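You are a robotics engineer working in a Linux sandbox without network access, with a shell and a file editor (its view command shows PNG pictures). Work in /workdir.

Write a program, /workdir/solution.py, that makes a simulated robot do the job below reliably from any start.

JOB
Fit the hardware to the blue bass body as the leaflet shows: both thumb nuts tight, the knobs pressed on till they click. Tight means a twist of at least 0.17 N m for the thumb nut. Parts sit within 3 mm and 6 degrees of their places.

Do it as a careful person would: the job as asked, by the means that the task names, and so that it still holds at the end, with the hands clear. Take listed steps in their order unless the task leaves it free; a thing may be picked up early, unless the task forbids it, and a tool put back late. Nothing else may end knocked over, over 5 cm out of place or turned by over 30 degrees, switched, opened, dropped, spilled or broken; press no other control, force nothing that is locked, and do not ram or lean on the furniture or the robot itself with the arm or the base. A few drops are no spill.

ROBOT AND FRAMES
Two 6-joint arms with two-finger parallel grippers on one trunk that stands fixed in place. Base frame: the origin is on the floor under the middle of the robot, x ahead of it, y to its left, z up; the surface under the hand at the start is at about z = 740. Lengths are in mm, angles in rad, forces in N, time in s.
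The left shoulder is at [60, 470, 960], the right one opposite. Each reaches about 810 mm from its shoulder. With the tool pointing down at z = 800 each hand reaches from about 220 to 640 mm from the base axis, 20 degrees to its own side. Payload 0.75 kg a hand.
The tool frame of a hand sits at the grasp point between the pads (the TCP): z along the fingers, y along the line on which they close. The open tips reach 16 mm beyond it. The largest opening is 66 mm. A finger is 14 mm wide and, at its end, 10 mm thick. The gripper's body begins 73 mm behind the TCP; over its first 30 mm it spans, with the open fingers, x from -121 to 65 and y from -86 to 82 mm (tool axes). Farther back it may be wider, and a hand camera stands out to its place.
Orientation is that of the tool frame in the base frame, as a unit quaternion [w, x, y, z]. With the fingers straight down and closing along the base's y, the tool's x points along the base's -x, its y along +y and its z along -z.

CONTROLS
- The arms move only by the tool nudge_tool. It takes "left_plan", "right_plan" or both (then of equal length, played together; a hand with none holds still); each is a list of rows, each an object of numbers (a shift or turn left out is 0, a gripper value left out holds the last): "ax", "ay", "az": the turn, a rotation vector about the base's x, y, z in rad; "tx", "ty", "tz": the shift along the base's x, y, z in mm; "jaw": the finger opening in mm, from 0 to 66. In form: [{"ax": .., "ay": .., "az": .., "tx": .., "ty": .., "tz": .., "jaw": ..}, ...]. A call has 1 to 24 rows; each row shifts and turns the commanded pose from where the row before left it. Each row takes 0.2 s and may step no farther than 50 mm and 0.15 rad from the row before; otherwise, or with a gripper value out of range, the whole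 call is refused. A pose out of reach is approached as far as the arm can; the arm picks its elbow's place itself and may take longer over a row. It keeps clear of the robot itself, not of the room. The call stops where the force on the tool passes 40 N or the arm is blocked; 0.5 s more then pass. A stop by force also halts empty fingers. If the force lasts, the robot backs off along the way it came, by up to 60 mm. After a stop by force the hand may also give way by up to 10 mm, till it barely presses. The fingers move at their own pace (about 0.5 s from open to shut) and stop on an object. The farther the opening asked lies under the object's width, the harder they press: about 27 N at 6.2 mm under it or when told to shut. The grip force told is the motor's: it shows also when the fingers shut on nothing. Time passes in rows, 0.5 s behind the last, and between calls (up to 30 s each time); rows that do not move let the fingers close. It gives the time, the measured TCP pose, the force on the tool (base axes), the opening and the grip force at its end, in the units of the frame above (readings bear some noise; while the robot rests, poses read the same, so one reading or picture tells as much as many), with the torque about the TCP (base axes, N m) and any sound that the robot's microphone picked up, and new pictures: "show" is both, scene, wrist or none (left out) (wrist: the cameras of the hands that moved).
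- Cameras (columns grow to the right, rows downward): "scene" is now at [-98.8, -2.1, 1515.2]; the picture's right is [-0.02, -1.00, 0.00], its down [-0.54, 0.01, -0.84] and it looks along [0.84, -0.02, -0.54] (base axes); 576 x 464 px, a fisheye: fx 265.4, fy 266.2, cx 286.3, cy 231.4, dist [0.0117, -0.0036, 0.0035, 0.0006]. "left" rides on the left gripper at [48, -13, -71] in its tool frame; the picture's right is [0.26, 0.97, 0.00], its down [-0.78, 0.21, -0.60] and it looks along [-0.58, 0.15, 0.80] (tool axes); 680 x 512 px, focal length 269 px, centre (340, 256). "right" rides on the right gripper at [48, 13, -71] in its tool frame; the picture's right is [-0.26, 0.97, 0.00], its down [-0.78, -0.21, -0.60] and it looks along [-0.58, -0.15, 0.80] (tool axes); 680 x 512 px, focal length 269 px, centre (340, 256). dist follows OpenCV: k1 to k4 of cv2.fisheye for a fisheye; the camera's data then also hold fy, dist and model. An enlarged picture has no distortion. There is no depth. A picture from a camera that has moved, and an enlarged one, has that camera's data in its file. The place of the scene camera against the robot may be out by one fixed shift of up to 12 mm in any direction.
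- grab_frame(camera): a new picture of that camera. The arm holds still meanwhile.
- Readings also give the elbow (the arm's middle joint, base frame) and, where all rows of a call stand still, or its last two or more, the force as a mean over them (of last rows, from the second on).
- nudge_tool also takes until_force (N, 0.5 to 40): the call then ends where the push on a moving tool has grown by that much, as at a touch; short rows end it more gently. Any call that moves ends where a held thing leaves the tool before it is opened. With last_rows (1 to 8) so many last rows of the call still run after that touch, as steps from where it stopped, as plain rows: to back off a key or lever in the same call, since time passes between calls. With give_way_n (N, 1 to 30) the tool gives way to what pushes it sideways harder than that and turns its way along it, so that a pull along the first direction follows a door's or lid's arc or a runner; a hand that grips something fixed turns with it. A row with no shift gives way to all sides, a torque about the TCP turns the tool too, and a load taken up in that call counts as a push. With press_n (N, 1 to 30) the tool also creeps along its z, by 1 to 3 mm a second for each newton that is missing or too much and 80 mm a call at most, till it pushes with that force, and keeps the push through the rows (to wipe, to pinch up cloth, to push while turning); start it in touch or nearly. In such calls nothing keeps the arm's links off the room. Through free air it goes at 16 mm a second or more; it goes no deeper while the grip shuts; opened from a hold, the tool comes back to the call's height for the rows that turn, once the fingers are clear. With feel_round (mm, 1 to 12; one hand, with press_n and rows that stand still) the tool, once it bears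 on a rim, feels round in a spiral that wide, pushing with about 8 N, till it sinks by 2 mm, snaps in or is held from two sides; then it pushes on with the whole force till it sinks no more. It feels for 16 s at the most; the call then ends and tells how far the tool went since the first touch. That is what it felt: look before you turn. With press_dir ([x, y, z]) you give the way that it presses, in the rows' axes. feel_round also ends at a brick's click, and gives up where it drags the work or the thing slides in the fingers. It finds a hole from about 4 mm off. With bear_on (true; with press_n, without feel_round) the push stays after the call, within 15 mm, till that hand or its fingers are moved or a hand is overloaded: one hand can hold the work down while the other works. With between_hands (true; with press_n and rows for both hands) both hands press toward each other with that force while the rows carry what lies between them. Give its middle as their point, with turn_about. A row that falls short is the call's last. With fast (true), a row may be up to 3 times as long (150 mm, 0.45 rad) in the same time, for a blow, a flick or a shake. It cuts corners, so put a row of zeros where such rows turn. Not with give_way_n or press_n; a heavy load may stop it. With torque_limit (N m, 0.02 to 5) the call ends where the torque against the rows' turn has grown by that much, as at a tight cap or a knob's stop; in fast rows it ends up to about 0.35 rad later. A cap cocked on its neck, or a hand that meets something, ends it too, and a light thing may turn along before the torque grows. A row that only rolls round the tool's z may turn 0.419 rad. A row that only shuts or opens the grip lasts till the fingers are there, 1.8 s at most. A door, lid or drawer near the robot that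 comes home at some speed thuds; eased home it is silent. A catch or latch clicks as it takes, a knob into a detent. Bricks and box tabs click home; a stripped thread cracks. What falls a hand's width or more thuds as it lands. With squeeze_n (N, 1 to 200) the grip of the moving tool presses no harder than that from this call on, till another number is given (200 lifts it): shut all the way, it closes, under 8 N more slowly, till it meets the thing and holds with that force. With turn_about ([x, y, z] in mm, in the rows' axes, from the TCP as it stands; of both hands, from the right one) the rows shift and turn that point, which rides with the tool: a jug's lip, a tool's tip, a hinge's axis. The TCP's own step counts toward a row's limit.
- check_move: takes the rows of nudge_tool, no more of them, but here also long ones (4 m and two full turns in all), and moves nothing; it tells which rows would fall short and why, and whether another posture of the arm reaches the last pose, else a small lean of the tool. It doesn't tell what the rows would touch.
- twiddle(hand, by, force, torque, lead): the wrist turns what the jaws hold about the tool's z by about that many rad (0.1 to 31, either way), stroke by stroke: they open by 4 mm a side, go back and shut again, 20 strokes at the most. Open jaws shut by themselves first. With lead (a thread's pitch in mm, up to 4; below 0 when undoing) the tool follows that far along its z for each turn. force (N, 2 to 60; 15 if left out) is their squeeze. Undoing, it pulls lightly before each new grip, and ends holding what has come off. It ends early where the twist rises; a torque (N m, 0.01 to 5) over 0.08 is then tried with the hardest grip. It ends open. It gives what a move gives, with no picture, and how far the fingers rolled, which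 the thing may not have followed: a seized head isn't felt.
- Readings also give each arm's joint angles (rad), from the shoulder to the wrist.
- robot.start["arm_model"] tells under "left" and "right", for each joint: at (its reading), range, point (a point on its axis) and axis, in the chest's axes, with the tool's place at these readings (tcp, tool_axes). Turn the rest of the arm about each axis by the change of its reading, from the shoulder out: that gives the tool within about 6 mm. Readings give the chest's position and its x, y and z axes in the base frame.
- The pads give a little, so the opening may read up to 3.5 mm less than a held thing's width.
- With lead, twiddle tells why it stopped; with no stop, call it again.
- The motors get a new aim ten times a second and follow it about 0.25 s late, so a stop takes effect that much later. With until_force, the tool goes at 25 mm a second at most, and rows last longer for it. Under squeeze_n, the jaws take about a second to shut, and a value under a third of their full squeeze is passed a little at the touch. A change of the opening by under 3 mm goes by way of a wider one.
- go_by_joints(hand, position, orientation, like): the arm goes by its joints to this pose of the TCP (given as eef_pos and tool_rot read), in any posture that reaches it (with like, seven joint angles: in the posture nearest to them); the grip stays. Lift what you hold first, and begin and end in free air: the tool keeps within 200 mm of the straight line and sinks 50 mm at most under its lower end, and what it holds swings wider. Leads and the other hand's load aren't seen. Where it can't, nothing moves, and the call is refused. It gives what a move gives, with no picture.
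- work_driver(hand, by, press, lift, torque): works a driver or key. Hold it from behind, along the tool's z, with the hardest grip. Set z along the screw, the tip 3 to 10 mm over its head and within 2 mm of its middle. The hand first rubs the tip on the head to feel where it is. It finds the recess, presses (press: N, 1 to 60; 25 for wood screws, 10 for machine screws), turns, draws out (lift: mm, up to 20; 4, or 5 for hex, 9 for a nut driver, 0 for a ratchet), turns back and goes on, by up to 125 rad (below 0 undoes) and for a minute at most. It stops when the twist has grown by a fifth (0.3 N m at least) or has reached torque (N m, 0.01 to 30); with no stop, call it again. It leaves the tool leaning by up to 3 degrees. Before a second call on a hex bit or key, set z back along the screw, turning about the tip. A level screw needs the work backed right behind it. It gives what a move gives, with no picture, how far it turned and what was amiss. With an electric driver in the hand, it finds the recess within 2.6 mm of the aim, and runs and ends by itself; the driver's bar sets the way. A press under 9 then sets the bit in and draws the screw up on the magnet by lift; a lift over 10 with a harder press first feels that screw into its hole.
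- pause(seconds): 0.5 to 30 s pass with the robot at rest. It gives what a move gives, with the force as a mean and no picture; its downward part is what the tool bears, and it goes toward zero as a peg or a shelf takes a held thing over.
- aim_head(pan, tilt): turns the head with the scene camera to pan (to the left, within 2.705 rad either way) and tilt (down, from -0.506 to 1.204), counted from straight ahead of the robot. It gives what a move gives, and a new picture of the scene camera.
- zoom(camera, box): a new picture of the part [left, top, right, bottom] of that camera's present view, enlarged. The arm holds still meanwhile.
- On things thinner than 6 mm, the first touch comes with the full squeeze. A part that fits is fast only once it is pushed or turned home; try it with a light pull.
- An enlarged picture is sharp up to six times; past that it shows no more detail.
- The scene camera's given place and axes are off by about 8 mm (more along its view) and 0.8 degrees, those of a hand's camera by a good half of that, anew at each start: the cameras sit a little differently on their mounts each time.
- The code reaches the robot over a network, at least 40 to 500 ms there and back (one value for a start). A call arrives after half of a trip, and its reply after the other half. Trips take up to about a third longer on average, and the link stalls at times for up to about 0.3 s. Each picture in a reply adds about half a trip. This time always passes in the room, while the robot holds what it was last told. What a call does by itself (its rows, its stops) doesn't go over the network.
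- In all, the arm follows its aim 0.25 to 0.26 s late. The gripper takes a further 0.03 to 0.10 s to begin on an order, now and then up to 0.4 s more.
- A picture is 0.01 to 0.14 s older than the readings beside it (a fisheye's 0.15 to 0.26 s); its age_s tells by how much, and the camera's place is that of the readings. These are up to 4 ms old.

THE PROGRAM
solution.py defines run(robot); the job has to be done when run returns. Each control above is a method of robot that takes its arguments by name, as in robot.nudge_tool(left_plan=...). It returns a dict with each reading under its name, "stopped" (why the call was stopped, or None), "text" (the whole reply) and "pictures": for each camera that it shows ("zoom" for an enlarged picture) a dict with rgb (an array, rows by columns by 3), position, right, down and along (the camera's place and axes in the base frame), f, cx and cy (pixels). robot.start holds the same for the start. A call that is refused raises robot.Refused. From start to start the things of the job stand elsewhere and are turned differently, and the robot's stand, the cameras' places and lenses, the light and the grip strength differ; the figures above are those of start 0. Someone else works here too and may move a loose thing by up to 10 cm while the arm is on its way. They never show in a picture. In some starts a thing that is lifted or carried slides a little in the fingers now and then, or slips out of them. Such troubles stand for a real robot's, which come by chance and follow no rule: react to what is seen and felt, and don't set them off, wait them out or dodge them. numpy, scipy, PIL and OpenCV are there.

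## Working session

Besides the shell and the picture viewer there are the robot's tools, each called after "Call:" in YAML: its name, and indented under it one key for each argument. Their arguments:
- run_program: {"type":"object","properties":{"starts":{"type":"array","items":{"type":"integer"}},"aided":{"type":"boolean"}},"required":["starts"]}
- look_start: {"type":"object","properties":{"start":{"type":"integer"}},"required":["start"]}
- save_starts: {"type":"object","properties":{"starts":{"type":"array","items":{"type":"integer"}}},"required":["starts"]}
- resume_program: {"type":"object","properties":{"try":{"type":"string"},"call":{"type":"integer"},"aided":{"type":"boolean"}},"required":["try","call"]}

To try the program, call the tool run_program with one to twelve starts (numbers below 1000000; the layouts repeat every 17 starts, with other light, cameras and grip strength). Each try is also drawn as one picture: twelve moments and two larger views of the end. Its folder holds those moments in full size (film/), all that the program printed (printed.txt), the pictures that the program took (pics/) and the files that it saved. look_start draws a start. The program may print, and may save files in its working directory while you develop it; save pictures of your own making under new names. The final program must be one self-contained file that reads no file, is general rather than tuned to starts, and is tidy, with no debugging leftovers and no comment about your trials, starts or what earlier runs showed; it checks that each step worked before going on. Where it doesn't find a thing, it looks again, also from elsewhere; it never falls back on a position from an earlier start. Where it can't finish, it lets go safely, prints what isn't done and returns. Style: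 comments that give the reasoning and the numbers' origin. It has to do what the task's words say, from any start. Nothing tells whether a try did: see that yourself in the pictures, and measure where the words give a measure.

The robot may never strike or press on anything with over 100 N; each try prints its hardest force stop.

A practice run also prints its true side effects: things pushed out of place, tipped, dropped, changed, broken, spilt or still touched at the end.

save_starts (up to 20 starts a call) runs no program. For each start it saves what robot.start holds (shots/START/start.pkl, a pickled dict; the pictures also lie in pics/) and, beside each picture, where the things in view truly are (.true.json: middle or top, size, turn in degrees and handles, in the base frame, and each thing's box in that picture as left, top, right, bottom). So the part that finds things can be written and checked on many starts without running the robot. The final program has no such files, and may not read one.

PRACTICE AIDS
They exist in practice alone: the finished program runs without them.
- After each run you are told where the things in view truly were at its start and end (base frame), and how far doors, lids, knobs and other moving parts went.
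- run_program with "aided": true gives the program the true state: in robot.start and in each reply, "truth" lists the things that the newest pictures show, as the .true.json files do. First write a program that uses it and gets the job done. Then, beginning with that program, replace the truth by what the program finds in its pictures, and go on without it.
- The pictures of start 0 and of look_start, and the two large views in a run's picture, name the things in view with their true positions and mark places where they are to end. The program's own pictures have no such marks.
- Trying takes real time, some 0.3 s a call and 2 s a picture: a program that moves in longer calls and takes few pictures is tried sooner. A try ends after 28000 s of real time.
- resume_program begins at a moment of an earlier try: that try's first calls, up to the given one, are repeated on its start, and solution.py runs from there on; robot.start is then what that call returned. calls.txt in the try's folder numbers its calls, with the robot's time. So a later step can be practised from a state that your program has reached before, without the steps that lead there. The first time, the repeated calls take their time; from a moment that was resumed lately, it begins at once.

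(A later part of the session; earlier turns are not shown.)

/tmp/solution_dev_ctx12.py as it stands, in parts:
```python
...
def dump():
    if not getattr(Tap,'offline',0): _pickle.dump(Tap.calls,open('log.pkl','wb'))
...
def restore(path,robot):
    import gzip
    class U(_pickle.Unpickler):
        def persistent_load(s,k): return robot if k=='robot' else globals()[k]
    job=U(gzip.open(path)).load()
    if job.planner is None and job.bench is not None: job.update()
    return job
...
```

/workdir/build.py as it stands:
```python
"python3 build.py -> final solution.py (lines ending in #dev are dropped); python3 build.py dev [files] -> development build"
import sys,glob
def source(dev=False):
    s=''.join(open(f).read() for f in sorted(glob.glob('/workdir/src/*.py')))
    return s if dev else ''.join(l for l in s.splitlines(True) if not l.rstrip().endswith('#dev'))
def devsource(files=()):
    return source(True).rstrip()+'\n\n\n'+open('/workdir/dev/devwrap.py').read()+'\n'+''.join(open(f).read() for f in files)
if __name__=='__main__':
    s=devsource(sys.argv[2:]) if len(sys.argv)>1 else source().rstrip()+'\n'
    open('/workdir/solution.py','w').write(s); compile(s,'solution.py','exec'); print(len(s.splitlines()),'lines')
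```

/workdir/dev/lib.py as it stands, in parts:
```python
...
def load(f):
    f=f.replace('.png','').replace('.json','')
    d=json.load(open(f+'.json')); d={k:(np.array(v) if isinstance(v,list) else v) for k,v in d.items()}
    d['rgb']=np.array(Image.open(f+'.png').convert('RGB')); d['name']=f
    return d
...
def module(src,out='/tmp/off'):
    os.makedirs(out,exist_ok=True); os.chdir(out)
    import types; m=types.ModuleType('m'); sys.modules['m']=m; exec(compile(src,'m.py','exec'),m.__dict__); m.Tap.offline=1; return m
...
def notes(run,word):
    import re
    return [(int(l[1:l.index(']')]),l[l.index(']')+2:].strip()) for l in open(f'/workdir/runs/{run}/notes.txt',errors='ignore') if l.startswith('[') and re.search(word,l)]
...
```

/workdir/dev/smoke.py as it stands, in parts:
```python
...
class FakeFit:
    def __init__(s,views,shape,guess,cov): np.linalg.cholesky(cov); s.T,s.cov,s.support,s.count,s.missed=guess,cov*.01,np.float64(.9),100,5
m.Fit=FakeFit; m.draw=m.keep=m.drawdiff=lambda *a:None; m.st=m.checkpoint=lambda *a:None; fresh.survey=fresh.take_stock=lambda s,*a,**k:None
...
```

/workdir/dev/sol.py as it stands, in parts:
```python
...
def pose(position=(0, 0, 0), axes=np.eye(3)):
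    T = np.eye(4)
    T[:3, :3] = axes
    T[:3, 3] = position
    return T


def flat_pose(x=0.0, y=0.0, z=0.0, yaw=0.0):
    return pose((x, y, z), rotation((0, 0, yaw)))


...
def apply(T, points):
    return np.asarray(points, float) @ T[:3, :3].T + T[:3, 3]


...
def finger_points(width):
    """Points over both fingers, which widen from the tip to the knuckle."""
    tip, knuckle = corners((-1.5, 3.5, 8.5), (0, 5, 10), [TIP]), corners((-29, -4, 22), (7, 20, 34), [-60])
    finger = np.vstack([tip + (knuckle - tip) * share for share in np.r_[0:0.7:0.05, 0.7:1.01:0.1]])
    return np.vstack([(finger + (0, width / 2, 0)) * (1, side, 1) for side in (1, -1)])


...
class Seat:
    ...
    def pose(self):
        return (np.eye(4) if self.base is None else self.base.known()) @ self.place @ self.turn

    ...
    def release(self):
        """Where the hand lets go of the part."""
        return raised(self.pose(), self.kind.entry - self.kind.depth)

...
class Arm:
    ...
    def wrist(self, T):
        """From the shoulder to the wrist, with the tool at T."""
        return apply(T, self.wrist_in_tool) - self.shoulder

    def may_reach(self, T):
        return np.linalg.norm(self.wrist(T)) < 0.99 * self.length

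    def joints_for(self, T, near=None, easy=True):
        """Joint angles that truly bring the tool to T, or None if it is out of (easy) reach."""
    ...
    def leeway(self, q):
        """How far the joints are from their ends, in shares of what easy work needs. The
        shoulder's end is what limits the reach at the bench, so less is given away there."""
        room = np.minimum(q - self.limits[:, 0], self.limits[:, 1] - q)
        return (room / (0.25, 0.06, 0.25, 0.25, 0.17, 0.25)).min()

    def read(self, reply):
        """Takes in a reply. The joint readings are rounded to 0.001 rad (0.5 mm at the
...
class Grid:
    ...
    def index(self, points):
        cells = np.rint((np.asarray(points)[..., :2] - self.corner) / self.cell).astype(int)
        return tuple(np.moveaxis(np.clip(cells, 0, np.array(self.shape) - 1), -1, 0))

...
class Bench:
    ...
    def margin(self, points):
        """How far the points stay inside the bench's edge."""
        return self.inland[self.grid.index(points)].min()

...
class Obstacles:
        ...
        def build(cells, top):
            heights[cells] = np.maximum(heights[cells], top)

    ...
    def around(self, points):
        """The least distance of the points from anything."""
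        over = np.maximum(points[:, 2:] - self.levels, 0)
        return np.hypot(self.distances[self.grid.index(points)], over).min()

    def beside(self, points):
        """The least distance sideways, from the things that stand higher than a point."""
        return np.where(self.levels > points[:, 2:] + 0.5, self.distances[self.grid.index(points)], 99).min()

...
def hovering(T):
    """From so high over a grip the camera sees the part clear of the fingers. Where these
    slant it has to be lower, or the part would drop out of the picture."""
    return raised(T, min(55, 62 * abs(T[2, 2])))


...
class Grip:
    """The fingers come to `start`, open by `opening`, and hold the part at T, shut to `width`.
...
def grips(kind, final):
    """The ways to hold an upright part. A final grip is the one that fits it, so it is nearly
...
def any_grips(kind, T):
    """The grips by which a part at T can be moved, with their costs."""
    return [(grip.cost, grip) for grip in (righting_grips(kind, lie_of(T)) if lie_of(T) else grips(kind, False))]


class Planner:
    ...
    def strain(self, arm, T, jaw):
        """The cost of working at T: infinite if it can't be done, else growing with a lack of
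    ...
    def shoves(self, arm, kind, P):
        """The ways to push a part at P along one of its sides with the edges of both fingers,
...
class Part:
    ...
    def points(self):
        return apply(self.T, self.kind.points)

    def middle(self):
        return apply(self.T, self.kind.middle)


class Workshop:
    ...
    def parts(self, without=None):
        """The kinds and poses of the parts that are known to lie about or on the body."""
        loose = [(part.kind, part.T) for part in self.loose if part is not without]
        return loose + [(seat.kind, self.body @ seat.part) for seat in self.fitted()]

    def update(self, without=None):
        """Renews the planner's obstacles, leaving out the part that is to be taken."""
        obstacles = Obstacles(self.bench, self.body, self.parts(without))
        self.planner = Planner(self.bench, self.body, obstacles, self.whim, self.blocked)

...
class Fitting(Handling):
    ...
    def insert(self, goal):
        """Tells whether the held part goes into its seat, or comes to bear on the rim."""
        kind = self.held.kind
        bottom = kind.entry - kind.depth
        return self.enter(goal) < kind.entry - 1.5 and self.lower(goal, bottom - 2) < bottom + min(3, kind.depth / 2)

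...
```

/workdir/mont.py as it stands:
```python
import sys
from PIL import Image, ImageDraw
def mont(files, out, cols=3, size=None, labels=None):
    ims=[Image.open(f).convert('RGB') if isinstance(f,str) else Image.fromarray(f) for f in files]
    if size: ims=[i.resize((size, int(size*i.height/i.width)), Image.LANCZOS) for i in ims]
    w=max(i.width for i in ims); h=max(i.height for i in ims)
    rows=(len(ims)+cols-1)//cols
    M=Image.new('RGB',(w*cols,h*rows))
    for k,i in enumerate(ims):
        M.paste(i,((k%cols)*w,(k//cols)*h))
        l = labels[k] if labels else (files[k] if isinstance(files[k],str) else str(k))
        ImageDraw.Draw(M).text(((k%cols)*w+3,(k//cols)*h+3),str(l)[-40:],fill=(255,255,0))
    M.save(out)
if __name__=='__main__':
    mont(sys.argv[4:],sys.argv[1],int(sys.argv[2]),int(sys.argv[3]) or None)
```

View /workdir/pics/m.png

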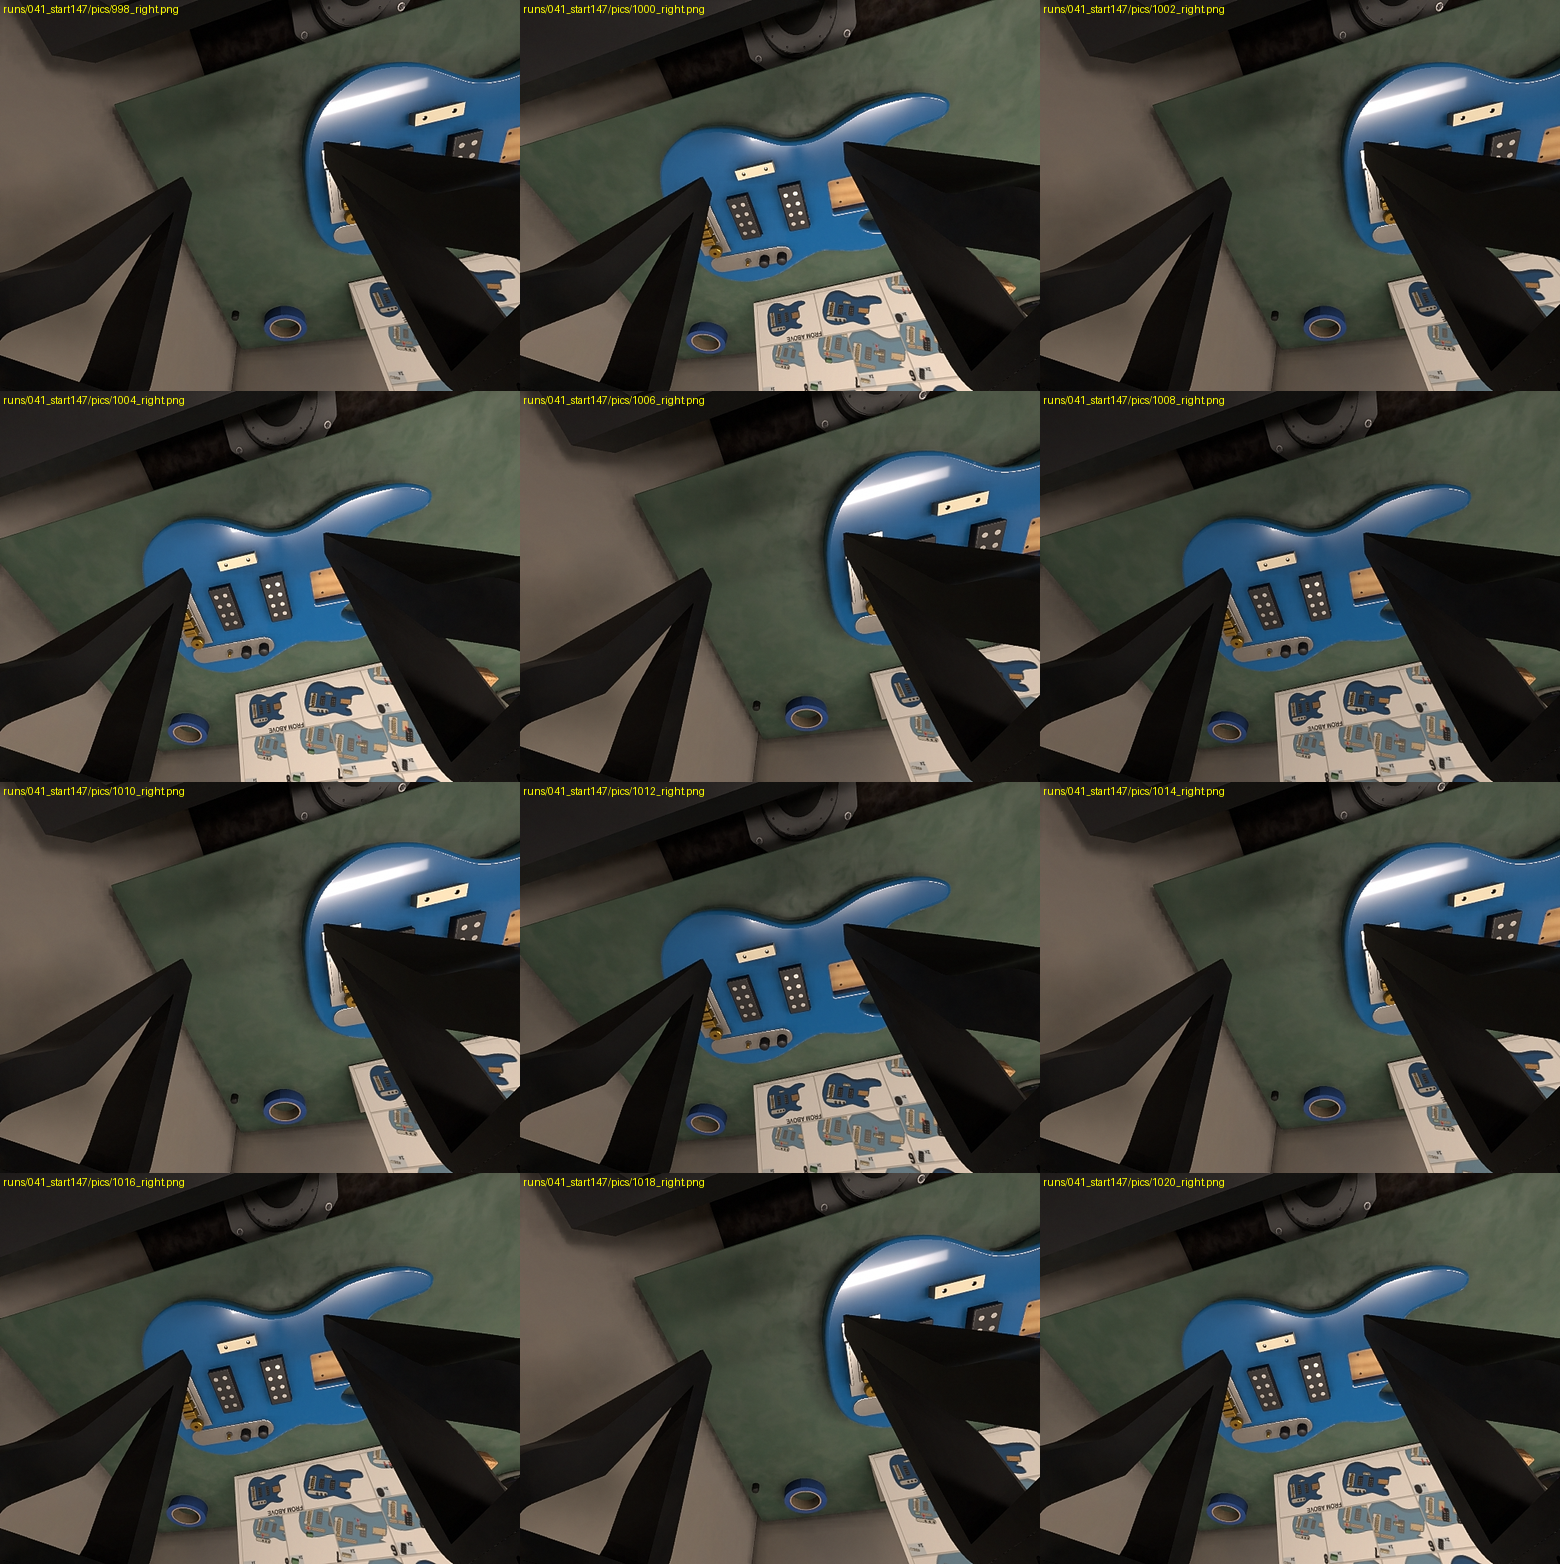

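```bash
cd /workdir && for d in runs/0[23]*; do s=${d##*start}; if [ $((s%17)) = 11 ] && [ -d $d/ckpt ]; then echo $d $(ls $d/ckpt | wc -l); fi; done; ls -t dev/t1[23]*.py | head -20; grep -l "shove" dev/t1*.py; sed -n 60,100p dev/lib.py; sed -n 1,60p src/30_things.py; grep -n "def tool_axes" -A12 src/10_geometry.py
```

```text
runs/022_start62 3
runs/025_start79 24
runs/030_start96 34
runs/039_start130 9
dev/t136.py
dev/t135.py
dev/t134.py
dev/t133.py
dev/t132.py
dev/t131.py
dev/t130.py
dev/t129.py
dev/t128.py
dev/t127.py
dev/t126.py
dev/t125.py
dev/t124.py
dev/t123.py
dev/t122.py
dev/t121.py
dev/t120.py
dev/t13.py
dev/t12.py
dev/t122.py
dev/t131.py
dev/t132.py
    for p,f in zip(E,fs): p['file']=f
    return L
def pic(e):
    p=dict(list(e[2]['pictures'].values())[0]); p['rgb']=np.array(Image.open(p['file']).convert('RGB')); return p
class Replay:
    "serves the logged replies of a run in their order"
    class Refused(Exception): pass
    def __init__(s,run,first=0):
        s.L=newrun(run); s.k=first; s.start=s.L[0][2]
    def __getattr__(s,name):
        if name.startswith('__'): raise AttributeError(name)
        def f(**kw):
            s.k+=1; n,_,r=s.L[s.k]; assert n==name,(s.k,n,name); r=dict(r)
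            r['pictures']={c:pic(s.L[s.k]) for c in r['pictures']}; return r
        return f
def module(src,out='/tmp/off'):
    os.makedirs(out,exist_ok=True); os.chdir(out)
    import types; m=types.ModuleType('m'); sys.modules['m']=m; exec(compile(src,'m.py','exec'),m.__dict__); m.Tap.offline=1; return m
def fitsets(pattern='*',tag=None,kind=None):
    out=[]
    for f in sorted(glob.glob(f'/workdir/dev/fits_{pattern}.pkl')):
        for d in pickle.load(open(f,'rb')):
            if (tag is None or d['tag'] in tag) and (kind is None or d['kind']==kind):
                vs=[]
                for v in d['views']:
                    rgb=cv2.imdecode(v['jpg'],1); w=View(dict(rgb=rgb,f=v['f'],cx=v['centre'][0],cy=v['centre'][1]),v['camera']); w.open=np.unpackbits(v['open'])[:w.open.size].reshape(w.open.shape); vs.append(w)
                d['views']=vs; out.append(d)
    return out
_runs={}
def runjob(run):
    "the log of a run and its calibrated job (first checkpoint)"
    if run not in _runs:
        if 'm' not in sys.modules: module(build.devsource([])); os.chdir('/workdir')
        m=sys.modules['m']; _runs[run]=newrun(run),m.restore(sorted(glob.glob(f'/workdir/runs/{run}/ckpt/*.pkl'))[0],None)
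    return _runs[run]
def view_at(run,call,mask=True):
    L,J=runjob(run); arm=getattr(J.rig,L[call][1]['camera']); p=pic(L[call])
    arm.read(next(e[2] for e in L[call::-1] if 'left_eef_pos' in e[2])); q=arm.joints_at(p); v=View(p,arm.tool(q)@arm.mount); v.arm,v.q=arm,q
    if mask: Rig.hide_fingers(arm,v)
    return v
def notes(run,word):

# ---------------------------------------------------------------------------
# What the hand, the body and the parts look like (mm, measured in enlarged pictures)
# ---------------------------------------------------------------------------

TIP = 16.0  # the fingertips reach this far beyond the TCP


def finger_edges(width):
    """The three straight edges that outline each fingertip in the hand's own camera."""
    lines = [((-0.6, 0.0, TIP), (7.4, 0.04, TIP), (0, 1, -1)),
             ((8.34, 2.7, TIP - 1), (11.44, 9.16, TIP - 16), (0, -1, 0)),
             ((-1.98, 0.08, TIP - 1), (-17.78, 4.53, TIP - 45), (0, 1, 0))]
    rows = np.vstack([segment(a, b, inward, DARKER, step) for (a, b, inward), step in zip(lines, (0.7, 1.0, 2.5))])
    rows[:, 1] += width / 2
    return Shape(marks=[rows, rows * np.r_[np.tile((1, -1, 1), 3), 1, 1, 1]])


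def finger_pieces(width):
    """Convex pieces that cover the fingers as the hand's camera sees them."""
    tip = [(-1.6, -0.2, TIP), (8.4, -0.2, TIP), (8.2, 2, TIP), (-1.6, 2, TIP)]
    blade = tip + [(13.5, 2.4, -10), (13.5, 13, -10), (-11, 13, -10), (-29, 7.4, -60), (-29, 34, -60), (13, 7.4, -60)]
    knuckle = [(13, 3, -10), (13.5, 13, -10), (23, 6, -45), (23, 31, -44), (23, 8, -58), (22, 40, -53),
               (-29, 8, -58), (-29, 34, -58)]
    return [np.add(piece, (0, width / 2, 0)) * (1, side, 1) for piece in (blade, knuckle) for side in (1, -1)]


def lattice(xs, ys, zs, step=11.0):
    """Points that cover the faces of a box."""
    points = corners(*[np.linspace(a, b, int(np.ceil((b - a) / step)) + 1) for a, b in (xs, ys, zs)])
    return points[((points == points.min(0)) | (points == points.max(0))).any(1)]


# The hand in the tool's frame: the fingers' rail, the two cameras, the arm of the big one, the wrist.
HAND = np.vstack([lattice((-33, 33), (-86, 86), (-102, -73)), lattice((38, 66), (-27, 27), (-92, -62)),
                  lattice((-121, -58), (-28, 28), (-145, -90)), lattice((-70, -20), (-14, 14), (-130, -98)),
                  lattice((-32, 28), (-30, 30), (-200, -98), 20)])
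PAD = np.array([3.5, 0, TIP])  # the middle of the fingertips, which are 10 mm wide there


def finger_points(width):
    """Points over both fingers, which widen from the tip to the knuckle."""
    tip, knuckle = corners((-1.5, 3.5, 8.5), (0, 5, 10), [TIP]), corners((-29, -4, 22), (7, 20, 34), [-60])
    finger = np.vstack([tip + (knuckle - tip) * share for share in np.r_[0:0.7:0.05, 0.7:1.01:0.1]])
    return np.vstack([(finger + (0, width / 2, 0)) * (1, side, 1) for side in (1, -1)])


# The body's frame: the origin is on its face, amid the pocket of the rear pickup; x points
# across the strings to the controls, y toward the neck. The pockets are those of the two
# pickups, the controls and the battery: x, y, size in x, size in y, depth.
POCKETS = [(0, 0, 90.5, 39.6, 12.3), (0, 90, 90.5, 39.6, 12.3),
           (100, 8, 25.55, 95.4, 19.2), (100, -69.6, 27.85, 50.85, 19.2)]
NECK_POCKET = (0, 192, 64, 80, 16)
BODY_HEIGHT = 42.0
BODY_OUTLINE = np.array([
    (0, -140), (50, -140), (100, -131), (135, -105), (155, -70), (162, -30), (158, 5), (140, 50), (118, 92),
    (111, 122), (118, 165), (127, 208), (122, 240), (108, 252), (94, 240), (82, 206), (65, 194), (48, 202),
    (36, 214), (30, 230), (-32, 237), (-55, 234), (-73, 244), (-83, 268), (-86, 305), (-94, 327), (-106, 332),
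    (-120, 320), (-131, 280), (-131, 222), (-114, 165), (-107, 130), (-114, 92), (-140, 42), (-156, 5),
    (-160, -25), (-152, -65), (-128, -103), (-90, -127), (-50, -137)]) @ np.eye(2, 3)
104:def tool_axes(yaw, tilt=0.0):
105-    """Fingers down, the hand's camera behind them as seen along `yaw`; a positive tilt
106-    swings the fingertips ahead about the closing line, which stays level."""
107-    return rotation((0, 0, yaw)) @ rotation((0, -tilt, 0)) @ np.diag([-1.0, 1, -1])
108-
109-
110-def corners(xs, ys, zs):
111-    return np.array([(x, y, z) for x in xs for y in ys for z in zs], float)
112-
```

```bash
cd /workdir && cat dev/t132.py; cat > dev/t137.py <<'E'
from lib import *
import sys
m=module(build.devsource([]),'/tmp/off'); os.chdir('/workdir')
for run in ('030_start96','025_start79','039_start130'):
    J=m.restore(sorted(glob.glob(f'/workdir/runs/{run}/ckpt/*.pkl'))[0],None)
    print(run,[(p.kind.name,p.middle().round()) for p in J.loose if p.middle()[1]<-300])
    J.loose=[]; J.whim=3; J.blocked=[]; J.update(); arm=J.rig.right; pl=J.planner; pl.whim=3
    g=J.bench.grid
    i=g.index(np.array([770.,-594]))[0]
    top=g.xy[i][J.bench.top[i]]; unk=g.xy[i][J.bench.loose[i]>300]
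    print('edge',top[:,1].min(),'wall',unk[unk[:,1]<0][:,1].max(),'length',arm.length,arm.shoulder, arm.limits[1])
    P=m.flat_pose(770,-594,J.bench.level,0)
    rows=[]
    for grip in m.grips(m.KNOB,False):
        T=P@grip.start
        w=np.linalg.norm(arm.wrist(T))/arm.length
        q=arm.joints_for(T,easy=False)
        hand=pl.obstacles.around(m.apply(T,m.HAND)); f=pl.obstacles.beside(m.apply(T,m.finger_points(grip.opening)))
        if w<.997: rows.append((hand,f,w,q is not None,np.degrees(grip.tilt),np.degrees(np.arctan2(*(T[:3,:3]@[0,1,0])[1::-1]))-90,T[2,3], None if q is None else arm.leeway(q)))
    rows.sort(key=lambda r:-r[0]-100*r[3])
    for r in rows[:10]: print(['%.3f'%v if v is not None else None for v in r])
E
python3 -W ignore dev/t137.py
```

```text
# shove planning and take, offline
import sys,time,re; sys.path.insert(0,'/workdir/dev')
from lib import *
m=module(build.devsource([])); os.chdir('/workdir')
J=m.restore('runs/029_start95/ckpt/0777.pkl',None); J.blocked=[]; J.whim=0
for a in J.rig.arms: a.limits[3],a.limits[4,0]=(-1.6,1.6),.15
m.note=lambda *a:print(*a)
part=[p for p in J.loose if p.kind is m.PICKUP][0]
def stop(*a): raise KeyError
m.Job.reach_for=stop
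for xy,yaw in (((468,309),74),((480,348),90),((480,370),0),((420,355),45)):
    part.T=m.flat_pose(*xy,J.bench.level,np.radians(yaw)); J.update(without=part)
    print(xy,yaw,[round(p[0][0],1) if p else None for p in (J.planner.picks(a,part.T,m.any_grips(m.PICKUP,part.T)) for a in J.rig.arms)]); t=time.time()
    try: J.shove(part)
    except KeyError: pass
    except m.Trouble as e: print(e)
    print('%.0f s'%(time.time()-t))
before=J.bench.loose.copy(); part.T=m.flat_pose(480,358,J.bench.level,np.pi/2); n=len(J.bench.spots)
J.bench.take(part.points(),J.bench); print('cells changed',(before!=J.bench.loose).sum(),'spots',n-len(J.bench.spots))
030_start96 [('thumb nut', array([ 520., -594.,  747.])), ('knob', array([ 334., -592.,  749.])), ('thumb nut', array([ 652., -559.,  747.])), ('knob', array([ 704., -538.,  749.])), ('knob', array([ 579., -504.,  749.])), ('bridge', array([ 354., -473.,  747.])), ('control plate', array([ 484., -461.,  755.])), ('battery', array([ 652., -441.,  748.]))]
edge -632.0 wall -648.0 length 605.8870036194933 [  59.9 -470.1  960. ] [-1.82  1.22]
['2.000', '28.000', '0.948', '1.000', '52.000', '-30.000', '760.457', '0.568']
['2.000', '28.000', '0.947', '1.000', '52.000', '-30.000', '762.957', '0.668']
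['2.000', '28.000', '0.945', '1.000', '52.000', '-30.000', '772.457', '1.038']
['0.000', '4.000', '0.960', '1.000', '44.000', '0.000', '761.322', '0.544']
['0.000', '12.000', '0.957', '1.000', '44.000', '-15.000', '761.322', '0.724']
['0.000', '4.000', '0.945', '1.000', '48.000', '0.000', '760.931', '1.026']
['0.000', '26.000', '0.960', '1.000', '48.000', '-30.000', '760.931', '0.256']
['0.000', '14.000', '0.941', '1.000', '48.000', '-15.000', '760.931', '1.193']
['0.000', '4.000', '0.932', '1.000', '52.000', '0.000', '760.457', '1.297']
['0.000', '16.000', '0.928', '1.000', '52.000', '-15.000', '760.457', '1.457']
025_start79 [('thumb nut', array([ 517., -595.,  748.])), ('knob', array([ 331., -593.,  750.])), ('thumb nut', array([ 650., -562.,  748.])), ('knob', array([ 702., -541.,  750.])), ('knob', array([ 577., -506.,  750.])), ('bridge', array([ 351., -474.,  748.])), ('control plate', array([ 482., -462.,  756.])), ('battery', array([ 651., -443.,  749.]))]
edge -634.0 wall -650.0 length 605.8299649086997 [  60.1 -470.1  960. ] [-1.82  1.22]
['4.000', '30.000', '0.947', '1.000', '52.000', '-30.000', '761.600', '0.550']
['4.000', '30.000', '0.947', '1.000', '52.000', '-30.000', '764.100', '0.649']
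['4.000', '30.000', '0.945', '1.000', '52.000', '-30.000', '773.600', '1.018']
['0.000', '6.000', '0.960', '1.000', '44.000', '0.000', '762.466', '0.520']
['0.000', '14.000', '0.956', '1.000', '44.000', '-15.000', '762.466', '0.703']
['0.000', '6.000', '0.945', '1.000', '48.000', '0.000', '762.074', '1.001']
['0.000', '16.000', '0.941', '1.000', '48.000', '-15.000', '762.074', '1.170']
['0.000', '6.000', '0.931', '1.000', '52.000', '0.000', '761.600', '1.272']
['0.000', '18.000', '0.928', '1.000', '52.000', '-15.000', '761.600', '1.434']
['0.000', '6.000', '0.959', '1.000', '44.000', '0.000', '764.966', '0.613']
039_start130 [('knob', array([ 335., -592.,  749.])), ('knob', array([ 703., -537.,  749.])), ('knob', array([ 579., -504.,  749.])), ('control plate', array([ 485., -460.,  755.]))]
edge -632.0 wall -648.0 length 605.9433943473439 [  60.2 -470.1  960. ] [-1.82  1.22]
['2.000', '28.000', '0.945', '1.000', '52.000', '-30.000', '772.871', '1.127']
['0.000', '4.000', '0.959', '1.000', '44.000', '0.000', '761.736', '0.635']
['0.000', '12.000', '0.956', '1.000', '44.000', '-15.000', '761.736', '0.816']
['0.000', '4.000', '0.944', '1.000', '48.000', '0.000', '761.345', '1.109']
['0.000', '26.000', '0.959', '1.000', '48.000', '-30.000', '761.345', '0.349']
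['0.000', '14.000', '0.941', '1.000', '48.000', '-15.000', '761.345', '0.824']
['0.000', '4.000', '0.931', '1.000', '52.000', '0.000', '760.871', '0.550']
['0.000', '28.000', '0.947', '1.000', '52.000', '-30.000', '760.871', '0.658']
['0.000', '4.000', '0.959', '1.000', '44.000', '0.000', '764.236', '0.728']
['0.000', '12.000', '0.956', '1.000', '44.000', '-15.000', '764.236', '0.908']
```

```bash
cd /workdir && cat dev/t131.py; echo ------; cat dev/t130.py | head -50; echo -----; sed -n 60,191p src/30_things.py | grep -n "Kind(" -B1 -A4 | head -90
```

```text
# for parts moved at random: is there a way to bring them, not only a grip?
import sys,time,re; sys.path.insert(0,'/workdir/dev'); time.sleep(3*int(sys.argv[1]))
from lib import *
m=module(build.devsource([])); os.chdir('/workdir'); rng=np.random.default_rng(int(sys.argv[2]))
runs={}
for d in sorted(glob.glob('runs/*')):
    fs=sorted(glob.glob(d+'/ckpt/*.pkl'))
    if fs and int(d[5:8])>=21 and 'lacking' in open(d+'/notes.txt',errors='ignore').read(): runs[int(d.split('start')[1])%17]=fs[0]
n=0
def way(J,part,goal):
    kind=part.kind; pl=J.planner; R=J.rig.right
    fitting=pl.fitting_grips(R,kind,goal)
    if not m.lie_of(part.T) and pl.picks(R,part.T,fitting): return 'direct'
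    opts=[(a,pl.picks(a,part.T,m.any_grips(kind,part.T))) for a in J.rig.arms]
    if not any(p for a,p in opts): return 'nopick'+('+shove' if any(True for a in J.rig.arms for _ in pl.shoves(a,kind,part.T)) else '')
    for a,p in opts:
        if pl.relay(a,kind,p,R,fitting)[0]<np.inf: return 'relay'
    return 'NOPLACE '+str([(a.side,len(p),round(p[0][0]),round(np.degrees(p[0][1].tilt))) for a,p in opts if p])
for lay in sorted(runs)[int(sys.argv[1])::2]:
    J=m.restore(runs[lay],None); J.blocked=[]
    for a in J.rig.arms: a.limits[3],a.limits[4,0]=(-1.6,1.6),.15
    for s in J.seats:
        goal=J.body@s.release(); parts=sorted((p for p in J.loose if p.kind is s.kind),key=lambda p:np.linalg.norm(p.middle()-goal[:3,3]))
        if parts:
            part=parts[0]; T0=part.T; kind=s.kind
            for k in range(int(sys.argv[3])):
                J.whim=0; J.update(without=part)
                a=rng.uniform(0,2*np.pi); d=rng.uniform(40,100)
                part.T=m.flat_pose(d*np.cos(a),d*np.sin(a))@T0@m.flat_pose(yaw=rng.uniform(-.5,.5))
                pts=part.points(); low=pts.copy(); low[:,2]=J.bench.level+1
                if J.planner.obstacles.beside(low)<8 or J.bench.margin(pts)<15: continue
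                n+=1; w=way(J,part,goal)
                if w not in ('direct','relay'):
                    J.whim=2; J.update(without=part); w2=way(J,part,goal)
                    print(lay,kind.name,part.middle().round()[:2],w,'|',w2,flush=True)
            J.loose.remove(part)
        s.part=s.pose(); s.filled=True
print('n',n)
------
# how many hand-over places each layout has for each kind that lies out of the right hand's reach
import sys,time,re; sys.path.insert(0,'/workdir/dev')
from lib import *
m=module(build.devsource([])); os.chdir('/workdir')
runs={}
for d in sorted(glob.glob('runs/*')):
    fs=sorted(glob.glob(d+'/ckpt/*.pkl'))
    if fs and int(d[5:8])>=21 and 'lacking' in open(d+'/notes.txt',errors='ignore').read(): runs[int(d.split('start')[1])%17]=fs[0]
for lay in sorted(runs)[int(sys.argv[1])::2]:
    J=m.restore(runs[lay],None); J.blocked=[]; J.whim=0
    for a in J.rig.arms: a.limits[3],a.limits[4,0]=(-1.6,1.6),.15
    out=[]
    for s in J.seats:
        goal=J.body@s.release(); parts=sorted((p for p in J.loose if p.kind is s.kind),key=lambda p:np.linalg.norm(p.middle()-goal[:3,3]))
        if parts:
            part=parts[0]; J.update(without=part); pl=J.planner; R=J.rig.right
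            fitting=pl.fitting_grips(R,s.kind,goal); direct=pl.picks(R,part.T,fitting)
            if not direct or direct[0][0]>fitting[0][0]+6:
                opts=sorted([(a,pl.picks(a,part.T,m.any_grips(s.kind,part.T))) for a in J.rig.arms],key=lambda o:o[1][0][0] if o[1] else np.inf)
                a,p=opts[0]; t=time.time(); n=[0,0]; orig=pl.picks
                def counting(*k):
                    r=orig(*k); n[0]+=1; n[1]+=bool(r); return r
                pl.picks=counting
                c,g,T=pl.relay(a,s.kind,p,R,fitting)
                out.append(f"{s.kind.name[:4]}/{a.side[0]} {c:.1f} {n[1]}/{n[0]} {time.time()-t:.0f}s"+(' F' if T is not None and T[2,3]>770 else ''))
            J.loose.remove(part)
        s.part=s.pose(); s.filled=True
    print(lay,runs[lay].split('/')[1],' | '.join(out),flush=True)
-----
55-
56:BRIDGE = Kind("bridge", Shape(  # its marks are the two holes and the ribs round the saddles' wells
57-    [block((-68.25, 68.25), (-32.1, 23.9), (0, 4.5), 0.5), block((-39.4, 39.4), (-32.1, -28.3), (3, 14.6), 0.7)],
58-    [circle(x, 0, 4.5, 3.75, count=28) for x in (-55, 55)]
59-    + [segment((-38, y, 8.7), (38, y, 8.7), (0, 1, 0), step=3) for y in (-15.15, -12.85, 11.15, 13.45)]
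60-    + [segment((x + side, -11, 8.7), (x + side, 9, 8.7), (1, 0, 0), step=3)
--
64-HUB = 8.4  # the radius of a nut's narrower underside
65:NUT = Kind("thumb nut", Shape(
66-    [turned([(12, 4.4), (12, 14), (11.1, 15)]), turned([(HUB, 0), (HUB, 4.4)])],
67-    [circle(0, 0, 15, 3.3, DARKER, 20), circle(0, 0, 15, 11.1, count=48)], step=1.8),
68-    box=(-12, 12, -12, 12, 15), turns=0, colour="brass", across=1, hold=(0, 0, 7.0), entry=6.2, depth=1.5)
69:SADDLE = Kind("saddle", Shape(  # its marks are the sides of the string's groove
70-    [block((-11, 11), (-7.5, 7.5), (0, 15), 1)],
71-    [segment((-9, y, 15), (9, y, 15), (0, -y, 0), DARKER, 1) for y in (-1, 1)], step=1.0),
72-    box=(-11, 11, -7.5, 7.5, 15), turns=2, colour="brass", across=0, hold=(0, 0, 6.8), entry=4.5, depth=4.5)
73:PICKUP = Kind("pickup", Shape(  # its marks are the eight poles
74-    [block((-44.5, 44.5), (-19, 19), (0, 25), 3)],
75-    [circle(x, y, 25, 3.67, LIGHTER, 12) for x in (-28.5, -9.5, 9.5, 28.5) for y in (-8, 8)], step=2.0),
76-    box=(-44.5, 44.5, -19, 19, 25), turns=2, colour="dark", across=1, hold=(0, 0, 14.0), entry=12.3, depth=12.3)
77:REST = Kind("thumb rest", Shape(  # its marks are the holes for the pins
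78-    [block((-30, 30), (-8, 8), (0, 15), 0.4)], [circle(x, 0, 15, 3, DARKER) for x in (-18, 18)]),
79-    box=(-30, 30, -8, 8, 15), turns=2, colour="light", across=1, hold=(0, 0, 4.0), entry=12.4, depth=12.4)
80:BATTERY = Kind("battery", Shape(  # its marks are the white end and the strokes of the lettering "9V"
81-    [block((-24, 21), (-13, 13), (0, 17), 1.2)],
82-    [segment((a, -y, 17), (b, y, 17), (inward, 0, 0), LIGHTER, 1)
83-     for a, b, y, inward in ((7.45, 7.45, 11, 1), (-3.95, -6.0, 7, 1), (0, 1.85, 7, -1), (-10.3, -10.3, 4, -1))]),
84-    box=(-24, 24, -13, 13, 17), turns=1, colour="light", across=1, hold=(-1.5, 0, 10.0), entry=19.2, depth=7.5)
85:PLATE = Kind("control plate", Shape(  # only the three shafts tell its ends apart, so they are sampled densely
86-    [np.vstack([turned([(19.7, 14.8), (19.7, 16)], x) for x in (-35, 95)])]
87-    + [turned([(3, 18.5), (3, 30.2), (2.2, 31)], x, count=16) for x in (-35, 0, 35)], step=(1.5, 0.5, 0.5, 0.5)),
88-    box=(-55, 115, -19.7, 19.7, 31), turns=1, colour="light", across=1, hold=(17, 0, 10.8), entry=14.8, depth=8.8)
89:KNOB = Kind("knob", Shape([turned([(9.85, 0), (9.85, 15), (8.45, 17.3), (5.5, 18.5), (0, 19)])], step=0.8),
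90-            box=(-9.85, 9.85, -9.85, 9.85, 19), turns=0, colour="dark",
91-            across=1, hold=(0, 0, 4.5), entry=12.0, depth=12.0)
92-
93-
```

```bash
cd /workdir && cat > dev/t138.py <<'E'
# collects moved parts for which no grip is found
import sys,time,re; sys.path.insert(0,'/workdir/dev'); time.sleep(3*int(sys.argv[1]))
from lib import *
m=module(build.devsource([])); os.chdir('/workdir'); rng=np.random.default_rng(int(sys.argv[2]))
runs={}
for d in sorted(glob.glob('runs/*')):
    fs=sorted(glob.glob(d+'/ckpt/*.pkl'))
    if fs and int(d[5:8])>=21 and 'lacking' in open(d+'/notes.txt',errors='ignore').read(): runs[int(d.split('start')[1])%17]=fs[0]
n=0; cases=[]
for lay in sorted(runs)[int(sys.argv[1])::2]:
    J=m.restore(runs[lay],None); J.blocked=[]; J.whim=2
    for a in J.rig.arms: a.limits[3],a.limits[4,0]=(-1.6,1.6),.15
    for si,s in enumerate(J.seats):
        goal=J.body@s.release(); parts=sorted((p for p in J.loose if p.kind is s.kind),key=lambda p:np.linalg.norm(p.middle()-goal[:3,3]))
        if parts:
            part=parts[0]; T0=part.T; kind=s.kind; J.update(without=part); pl=J.planner; rated=m.any_grips(kind,T0)
            for k in range(int(sys.argv[3])):
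                a=rng.uniform(0,2*np.pi); d=rng.uniform(40,100)
                part.T=m.flat_pose(d*np.cos(a),d*np.sin(a))@T0@m.flat_pose(yaw=rng.uniform(-.5,.5))
                pts=part.points(); low=pts.copy(); low[:,2]=J.bench.level+1
                if pl.obstacles.beside(low)<8 or J.bench.margin(pts)<15: continue
                n+=1; arms=sorted(J.rig.arms,key=lambda a:np.linalg.norm(a.shoulder-part.middle()))
                if not any(pl.strain(a,part.T@g.start,g.opening)<np.inf for a in arms for _,g in rated):
                    sh=any(True for a in J.rig.arms for _ in pl.shoves(a,kind,part.T))
                    print(lay,si,kind.name,part.middle().round()[:2],'r',[round(np.linalg.norm((a.shoulder-part.middle())[:2])) for a in arms][0],'margin',round(J.bench.margin(pts)),'beside',round(pl.obstacles.beside(low)),'shove' if sh else '',flush=True)
                    cases.append((runs[lay],si,part.T,sh))
            J.loose.remove(part)
        s.part=s.pose(); s.filled=True
print('n',n); pickle.dump(cases,open(f'/tmp/cases{sys.argv[1]}.pkl','wb'))
E
(time timeout 560 python3 -W ignore dev/t138.py 0 5 14 > /tmp/c0.txt 2>&1) 2>&1 | grep real & (timeout 560 python3 -W ignore dev/t138.py 1 6 14 > /tmp/c1.txt 2>&1) & wait; cat /tmp/c0.txt /tmp/c1.txt
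```

```text
real	0m58.477s
0 3 saddle [657. -66.] r 721 margin 420 beside 46 
0 9 thumb rest [664.  76.] r 721 margin 314 beside 21 
0 9 thumb rest [648.  93.] r 699 margin 313 beside 43 
8 6 saddle [407. 464.] r 347 margin 174 beside 8 
16 5 saddle [708. 163.] r 717 margin 360 beside 13 
16 8 pickup [417. 360.] r 374 margin 144 beside 16 
16 12 knob [ 771. -376.] r 717 margin 246 beside 10 
n 953
1 9 thumb rest [570. 395.] r 515 margin 236 beside 8 
7 8 pickup [305. 357.] r 270 margin 36 beside 20 shove
7 8 pickup [348. 371.] r 304 margin 80 beside 8 
7 8 pickup [316. 364.] r 277 margin 48 beside 14 
9 14 knob [ 794. -539.] r 737 margin 76 beside 11 
9 14 knob [ 808. -562.] r 754 margin 54 beside 25 
9 14 knob [ 773. -596.] r 724 margin 20 beside 34 
13 2 knob [ 750. -557.] r 695 margin 112 beside 8 
15 4 saddle [628. -38.] r 714 margin 392 beside 46 
n 770
```

```bash
cd /workdir && cat > dev/t139.py <<'E'
# what would a wider family of grips do for the collected cases?
import sys,time,re; sys.path.insert(0,'/workdir/dev')
from lib import *
m=module(build.devsource([])); os.chdir('/workdir')
cases=[c for k in (0,1) for c in pickle.load(open(f'/tmp/cases{k}.pkl','rb'))]
cases.append((sorted(glob.glob('runs/030_start96/ckpt/*.pkl'))[0],14,m.flat_pose(770,-594,740.),False))
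def setup(f,si,T):
    J=m.restore(f,None); J.blocked=[]; J.whim=2
    for a in J.rig.arms: a.limits[3],a.limits[4,0]=(-1.6,1.6),.15
    for k,s in enumerate(J.seats):
        goal=J.body@s.release(); parts=sorted((p for p in J.loose if p.kind is s.kind),key=lambda p:np.linalg.norm(p.middle()-goal[:3,3]))
        if k==si:
            part=parts[0]; part.T=T.copy(); part.T[2,3]=J.bench.level+(T[2,3]-J.bench.level)*(abs(T[2,3]-740)>5); J.update(without=part); return J,part,goal
        if parts: J.loose.remove(parts[0])
        s.part=s.pose(); s.filled=True
if __name__=='__main__':
  for f,si,T,sh in cases[int(sys.argv[1])::2]:
    J,part,goal=setup(f,si,T); kind=part.kind; pl=J.planner; arm=min(J.rig.arms,key=lambda a:np.linalg.norm(a.shoulder-part.middle()))
    hold=np.minimum(kind.hold,(99,99,5.5)); out=[]
    for across in (0,1) if kind.turns else [1]:
        width,length=kind.size[across],kind.size[1-across]
        heads=np.pi/2*(1-across)+np.array([0,np.pi]) if kind.turns else np.radians(np.arange(0,360,5))
        skews=[s for s in np.radians(np.arange(-60,61,5)) if abs(s)<np.arctan2(length,width)-.15] if kind.turns else [0]
        for h,t,s,z in itertools.product(heads,np.radians(list(range(-36,65,4))),skews,(hold[2],hold[2]+2.5,kind.size[2]-2.5)):
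            g=m.Grip(np.r_[hold[:2],z],h,t,s,width)
            if g.span>m.OPEN-8: continue
            if not arm.may_reach(part.T@g.start): continue
            c=pl.strain(arm,part.T@g.start,g.opening)
            if c<np.inf: out.append((round(c+g.cost+z-hold[2],1),round(np.degrees(h)),round(np.degrees(t)),round(np.degrees(s)),z))
    print(f.split('/')[1],kind.name,part.middle().round()[:2],len(out),sorted(out)[:4],flush=True)
E
(timeout 560 python3 -W ignore dev/t139.py 0 > /tmp/c0.txt 2>&1) & (sleep 3; timeout 560 python3 -W ignore dev/t139.py 1 > /tmp/c1.txt 2>&1) & wait; cat /tmp/c0.txt /tmp/c1.txt | sed 's/np.float64//g'
```

```text
030_start102 saddle [657. -66.] 6 [((25.5), 270, 52, 25, (12.5)), ((37.9), 270, 48, 25, (12.5)), ((39.8), 270, 44, 20, (12.5)), ((40.6), 270, 48, 25, (8.0))]
030_start102 thumb rest [648.  93.] 34 [((13.5), 180, 48, 60, (4.0)), ((15.2), 0, 48, -60, (6.5)), ((15.2), 180, 48, 60, (6.5)), ((15.9), 0, 52, -60, (4.0))]
030_start101 saddle [708. 163.] 0 []
030_start101 knob [ 771. -376.] 0 []
037_start126 pickup [305. 357.] 0 []
037_start126 pickup [316. 364.] 0 []
029_start94 knob [ 808. -562.] 0 []
039_start132 knob [ 750. -557.] 0 []
030_start96 knob [ 770. -594.] 5 [((22.9), 330, 56, 0, (16.5)), ((37.2), 325, 56, 0, (16.5)), ((37.5), 325, 60, 0, (16.5)), ((44.0), 325, 52, 0, (16.5))]
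030_start102 thumb rest [664.  76.] 0 []
029_start93 saddle [407. 464.] 0 []
030_start101 pickup [417. 360.] 4 [((29.6), 180, 56, -35, (8.0)), ((39.1), 180, 60, -35, (22.5)), ((42.7), 180, 56, -35, (22.5)), ((53.3), 180, 64, -35, (22.5))]
037_start120 thumb rest [570. 395.] 21 [((16.8), 0, 48, 60, (4.0)), ((18.0), 0, 44, 60, (4.0)), ((18.1), 0, 52, 55, (4.0)), ((18.4), 0, 48, 55, (4.0))]
037_start126 pickup [348. 371.] 0 []
029_start94 knob [ 794. -539.] 0 []
029_start94 knob [ 773. -596.] 2 [((38.3), 165, 56, 0, (16.5)), ((38.6), 165, 60, 0, (16.5))]
030_start100 saddle [628. -38.] 0 []
```

```bash
cd /workdir && cat > dev/t140.py <<'E'
import sys; sys.argv=['x','0']; sys.path.insert(0,'/workdir/dev')
from t139 import *
for f,si,T,sh in [c for c in cases if c[1]>=12]:
    J,part,goal=setup(f,si,T); kind=part.kind; pl=J.planner; arm=J.rig.right; rows=[]
    for h,t,z in itertools.product(np.radians(np.arange(0,360,5)),np.radians(list(range(-60,-23,4))+list(range(24,65,4))),(4.5,8,11)):
        g=m.Grip(np.r_[0,0,z],h,t,0,19.7); X=part.T@g.start
        if not arm.may_reach(X): continue
        hand=pl.obstacles.around(m.apply(X,m.HAND)); fi=pl.obstacles.beside(m.apply(X,m.finger_points(g.opening)))
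        q=arm.joints_for(X,easy=False)
        if q is not None: rows.append((round(float(hand),1),round(float(fi)),round(np.degrees(h)),round(np.degrees(t)),z,round(float(arm.leeway(q)),2), arm.joints_for(m.hovering(X),q,False) is not None))
    rows.sort(key=lambda r:-min(r[0],r[1]+2)); print(part.middle().round(),len(rows),rows[:7])
E
python3 -W ignore dev/t140.py
```

```text
[ 771. -376.  750.] 232 [(2.0, 0, 200, 56, 8, 1.03, True), (2.0, 0, 200, 56, 11, 1.04, True), (3.9, 0, 205, 56, 8, 1.04, True), (4.0, 0, 205, 56, 11, 1.16, True), (3.9, 0, 210, 56, 8, 0.47, True), (6.9, 0, 210, 56, 11, 0.6, True), (0.4, 0, 200, 56, 4.5, 0.98, True)]
[ 794. -539.  749.] 38 [(6.4, 0, 180, 56, 11, 0.35, True), (10.0, 0, 185, 52, 8, 0.28, True), (10.0, 0, 185, 52, 11, 0.4, True), (3.9, 0, 185, 56, 8, 0.27, True), (6.9, 0, 185, 56, 11, 0.28, True), (7.2, 0, 190, 52, 4.5, 0.31, True), (10.7, 0, 190, 52, 8, 0.45, True)]
[ 808. -562.  749.] 0 []
[ 773. -596.  749.] 162 [(4.0, 22, 165, 56, 11, 0.4, True), (3.9, 22, 165, 56, 8, 0.28, True), (0.2, 22, 165, 60, 11, 0.42, True), (0.0, 14, 0, -52, 4.5, 0.34, True), (0.0, 14, 0, -52, 8, 0.36, True), (0.0, 14, 0, -52, 11, 0.37, True), (0.0, 12, 0, -48, 4.5, 0.91, True)]
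[ 770. -594.  749.] 194 [(6.1, 30, 325, 56, 11, 0.4, True), (4.0, 28, 330, 56, 11, 0.96, True), (3.9, 28, 330, 56, 8, 0.84, True), (3.1, 30, 325, 56, 8, 0.27, True), (2.0, 28, 330, 52, 4.5, 0.57, True), (2.0, 28, 330, 52, 8, 0.71, True), (2.0, 28, 330, 52, 11, 0.83, True)]
```

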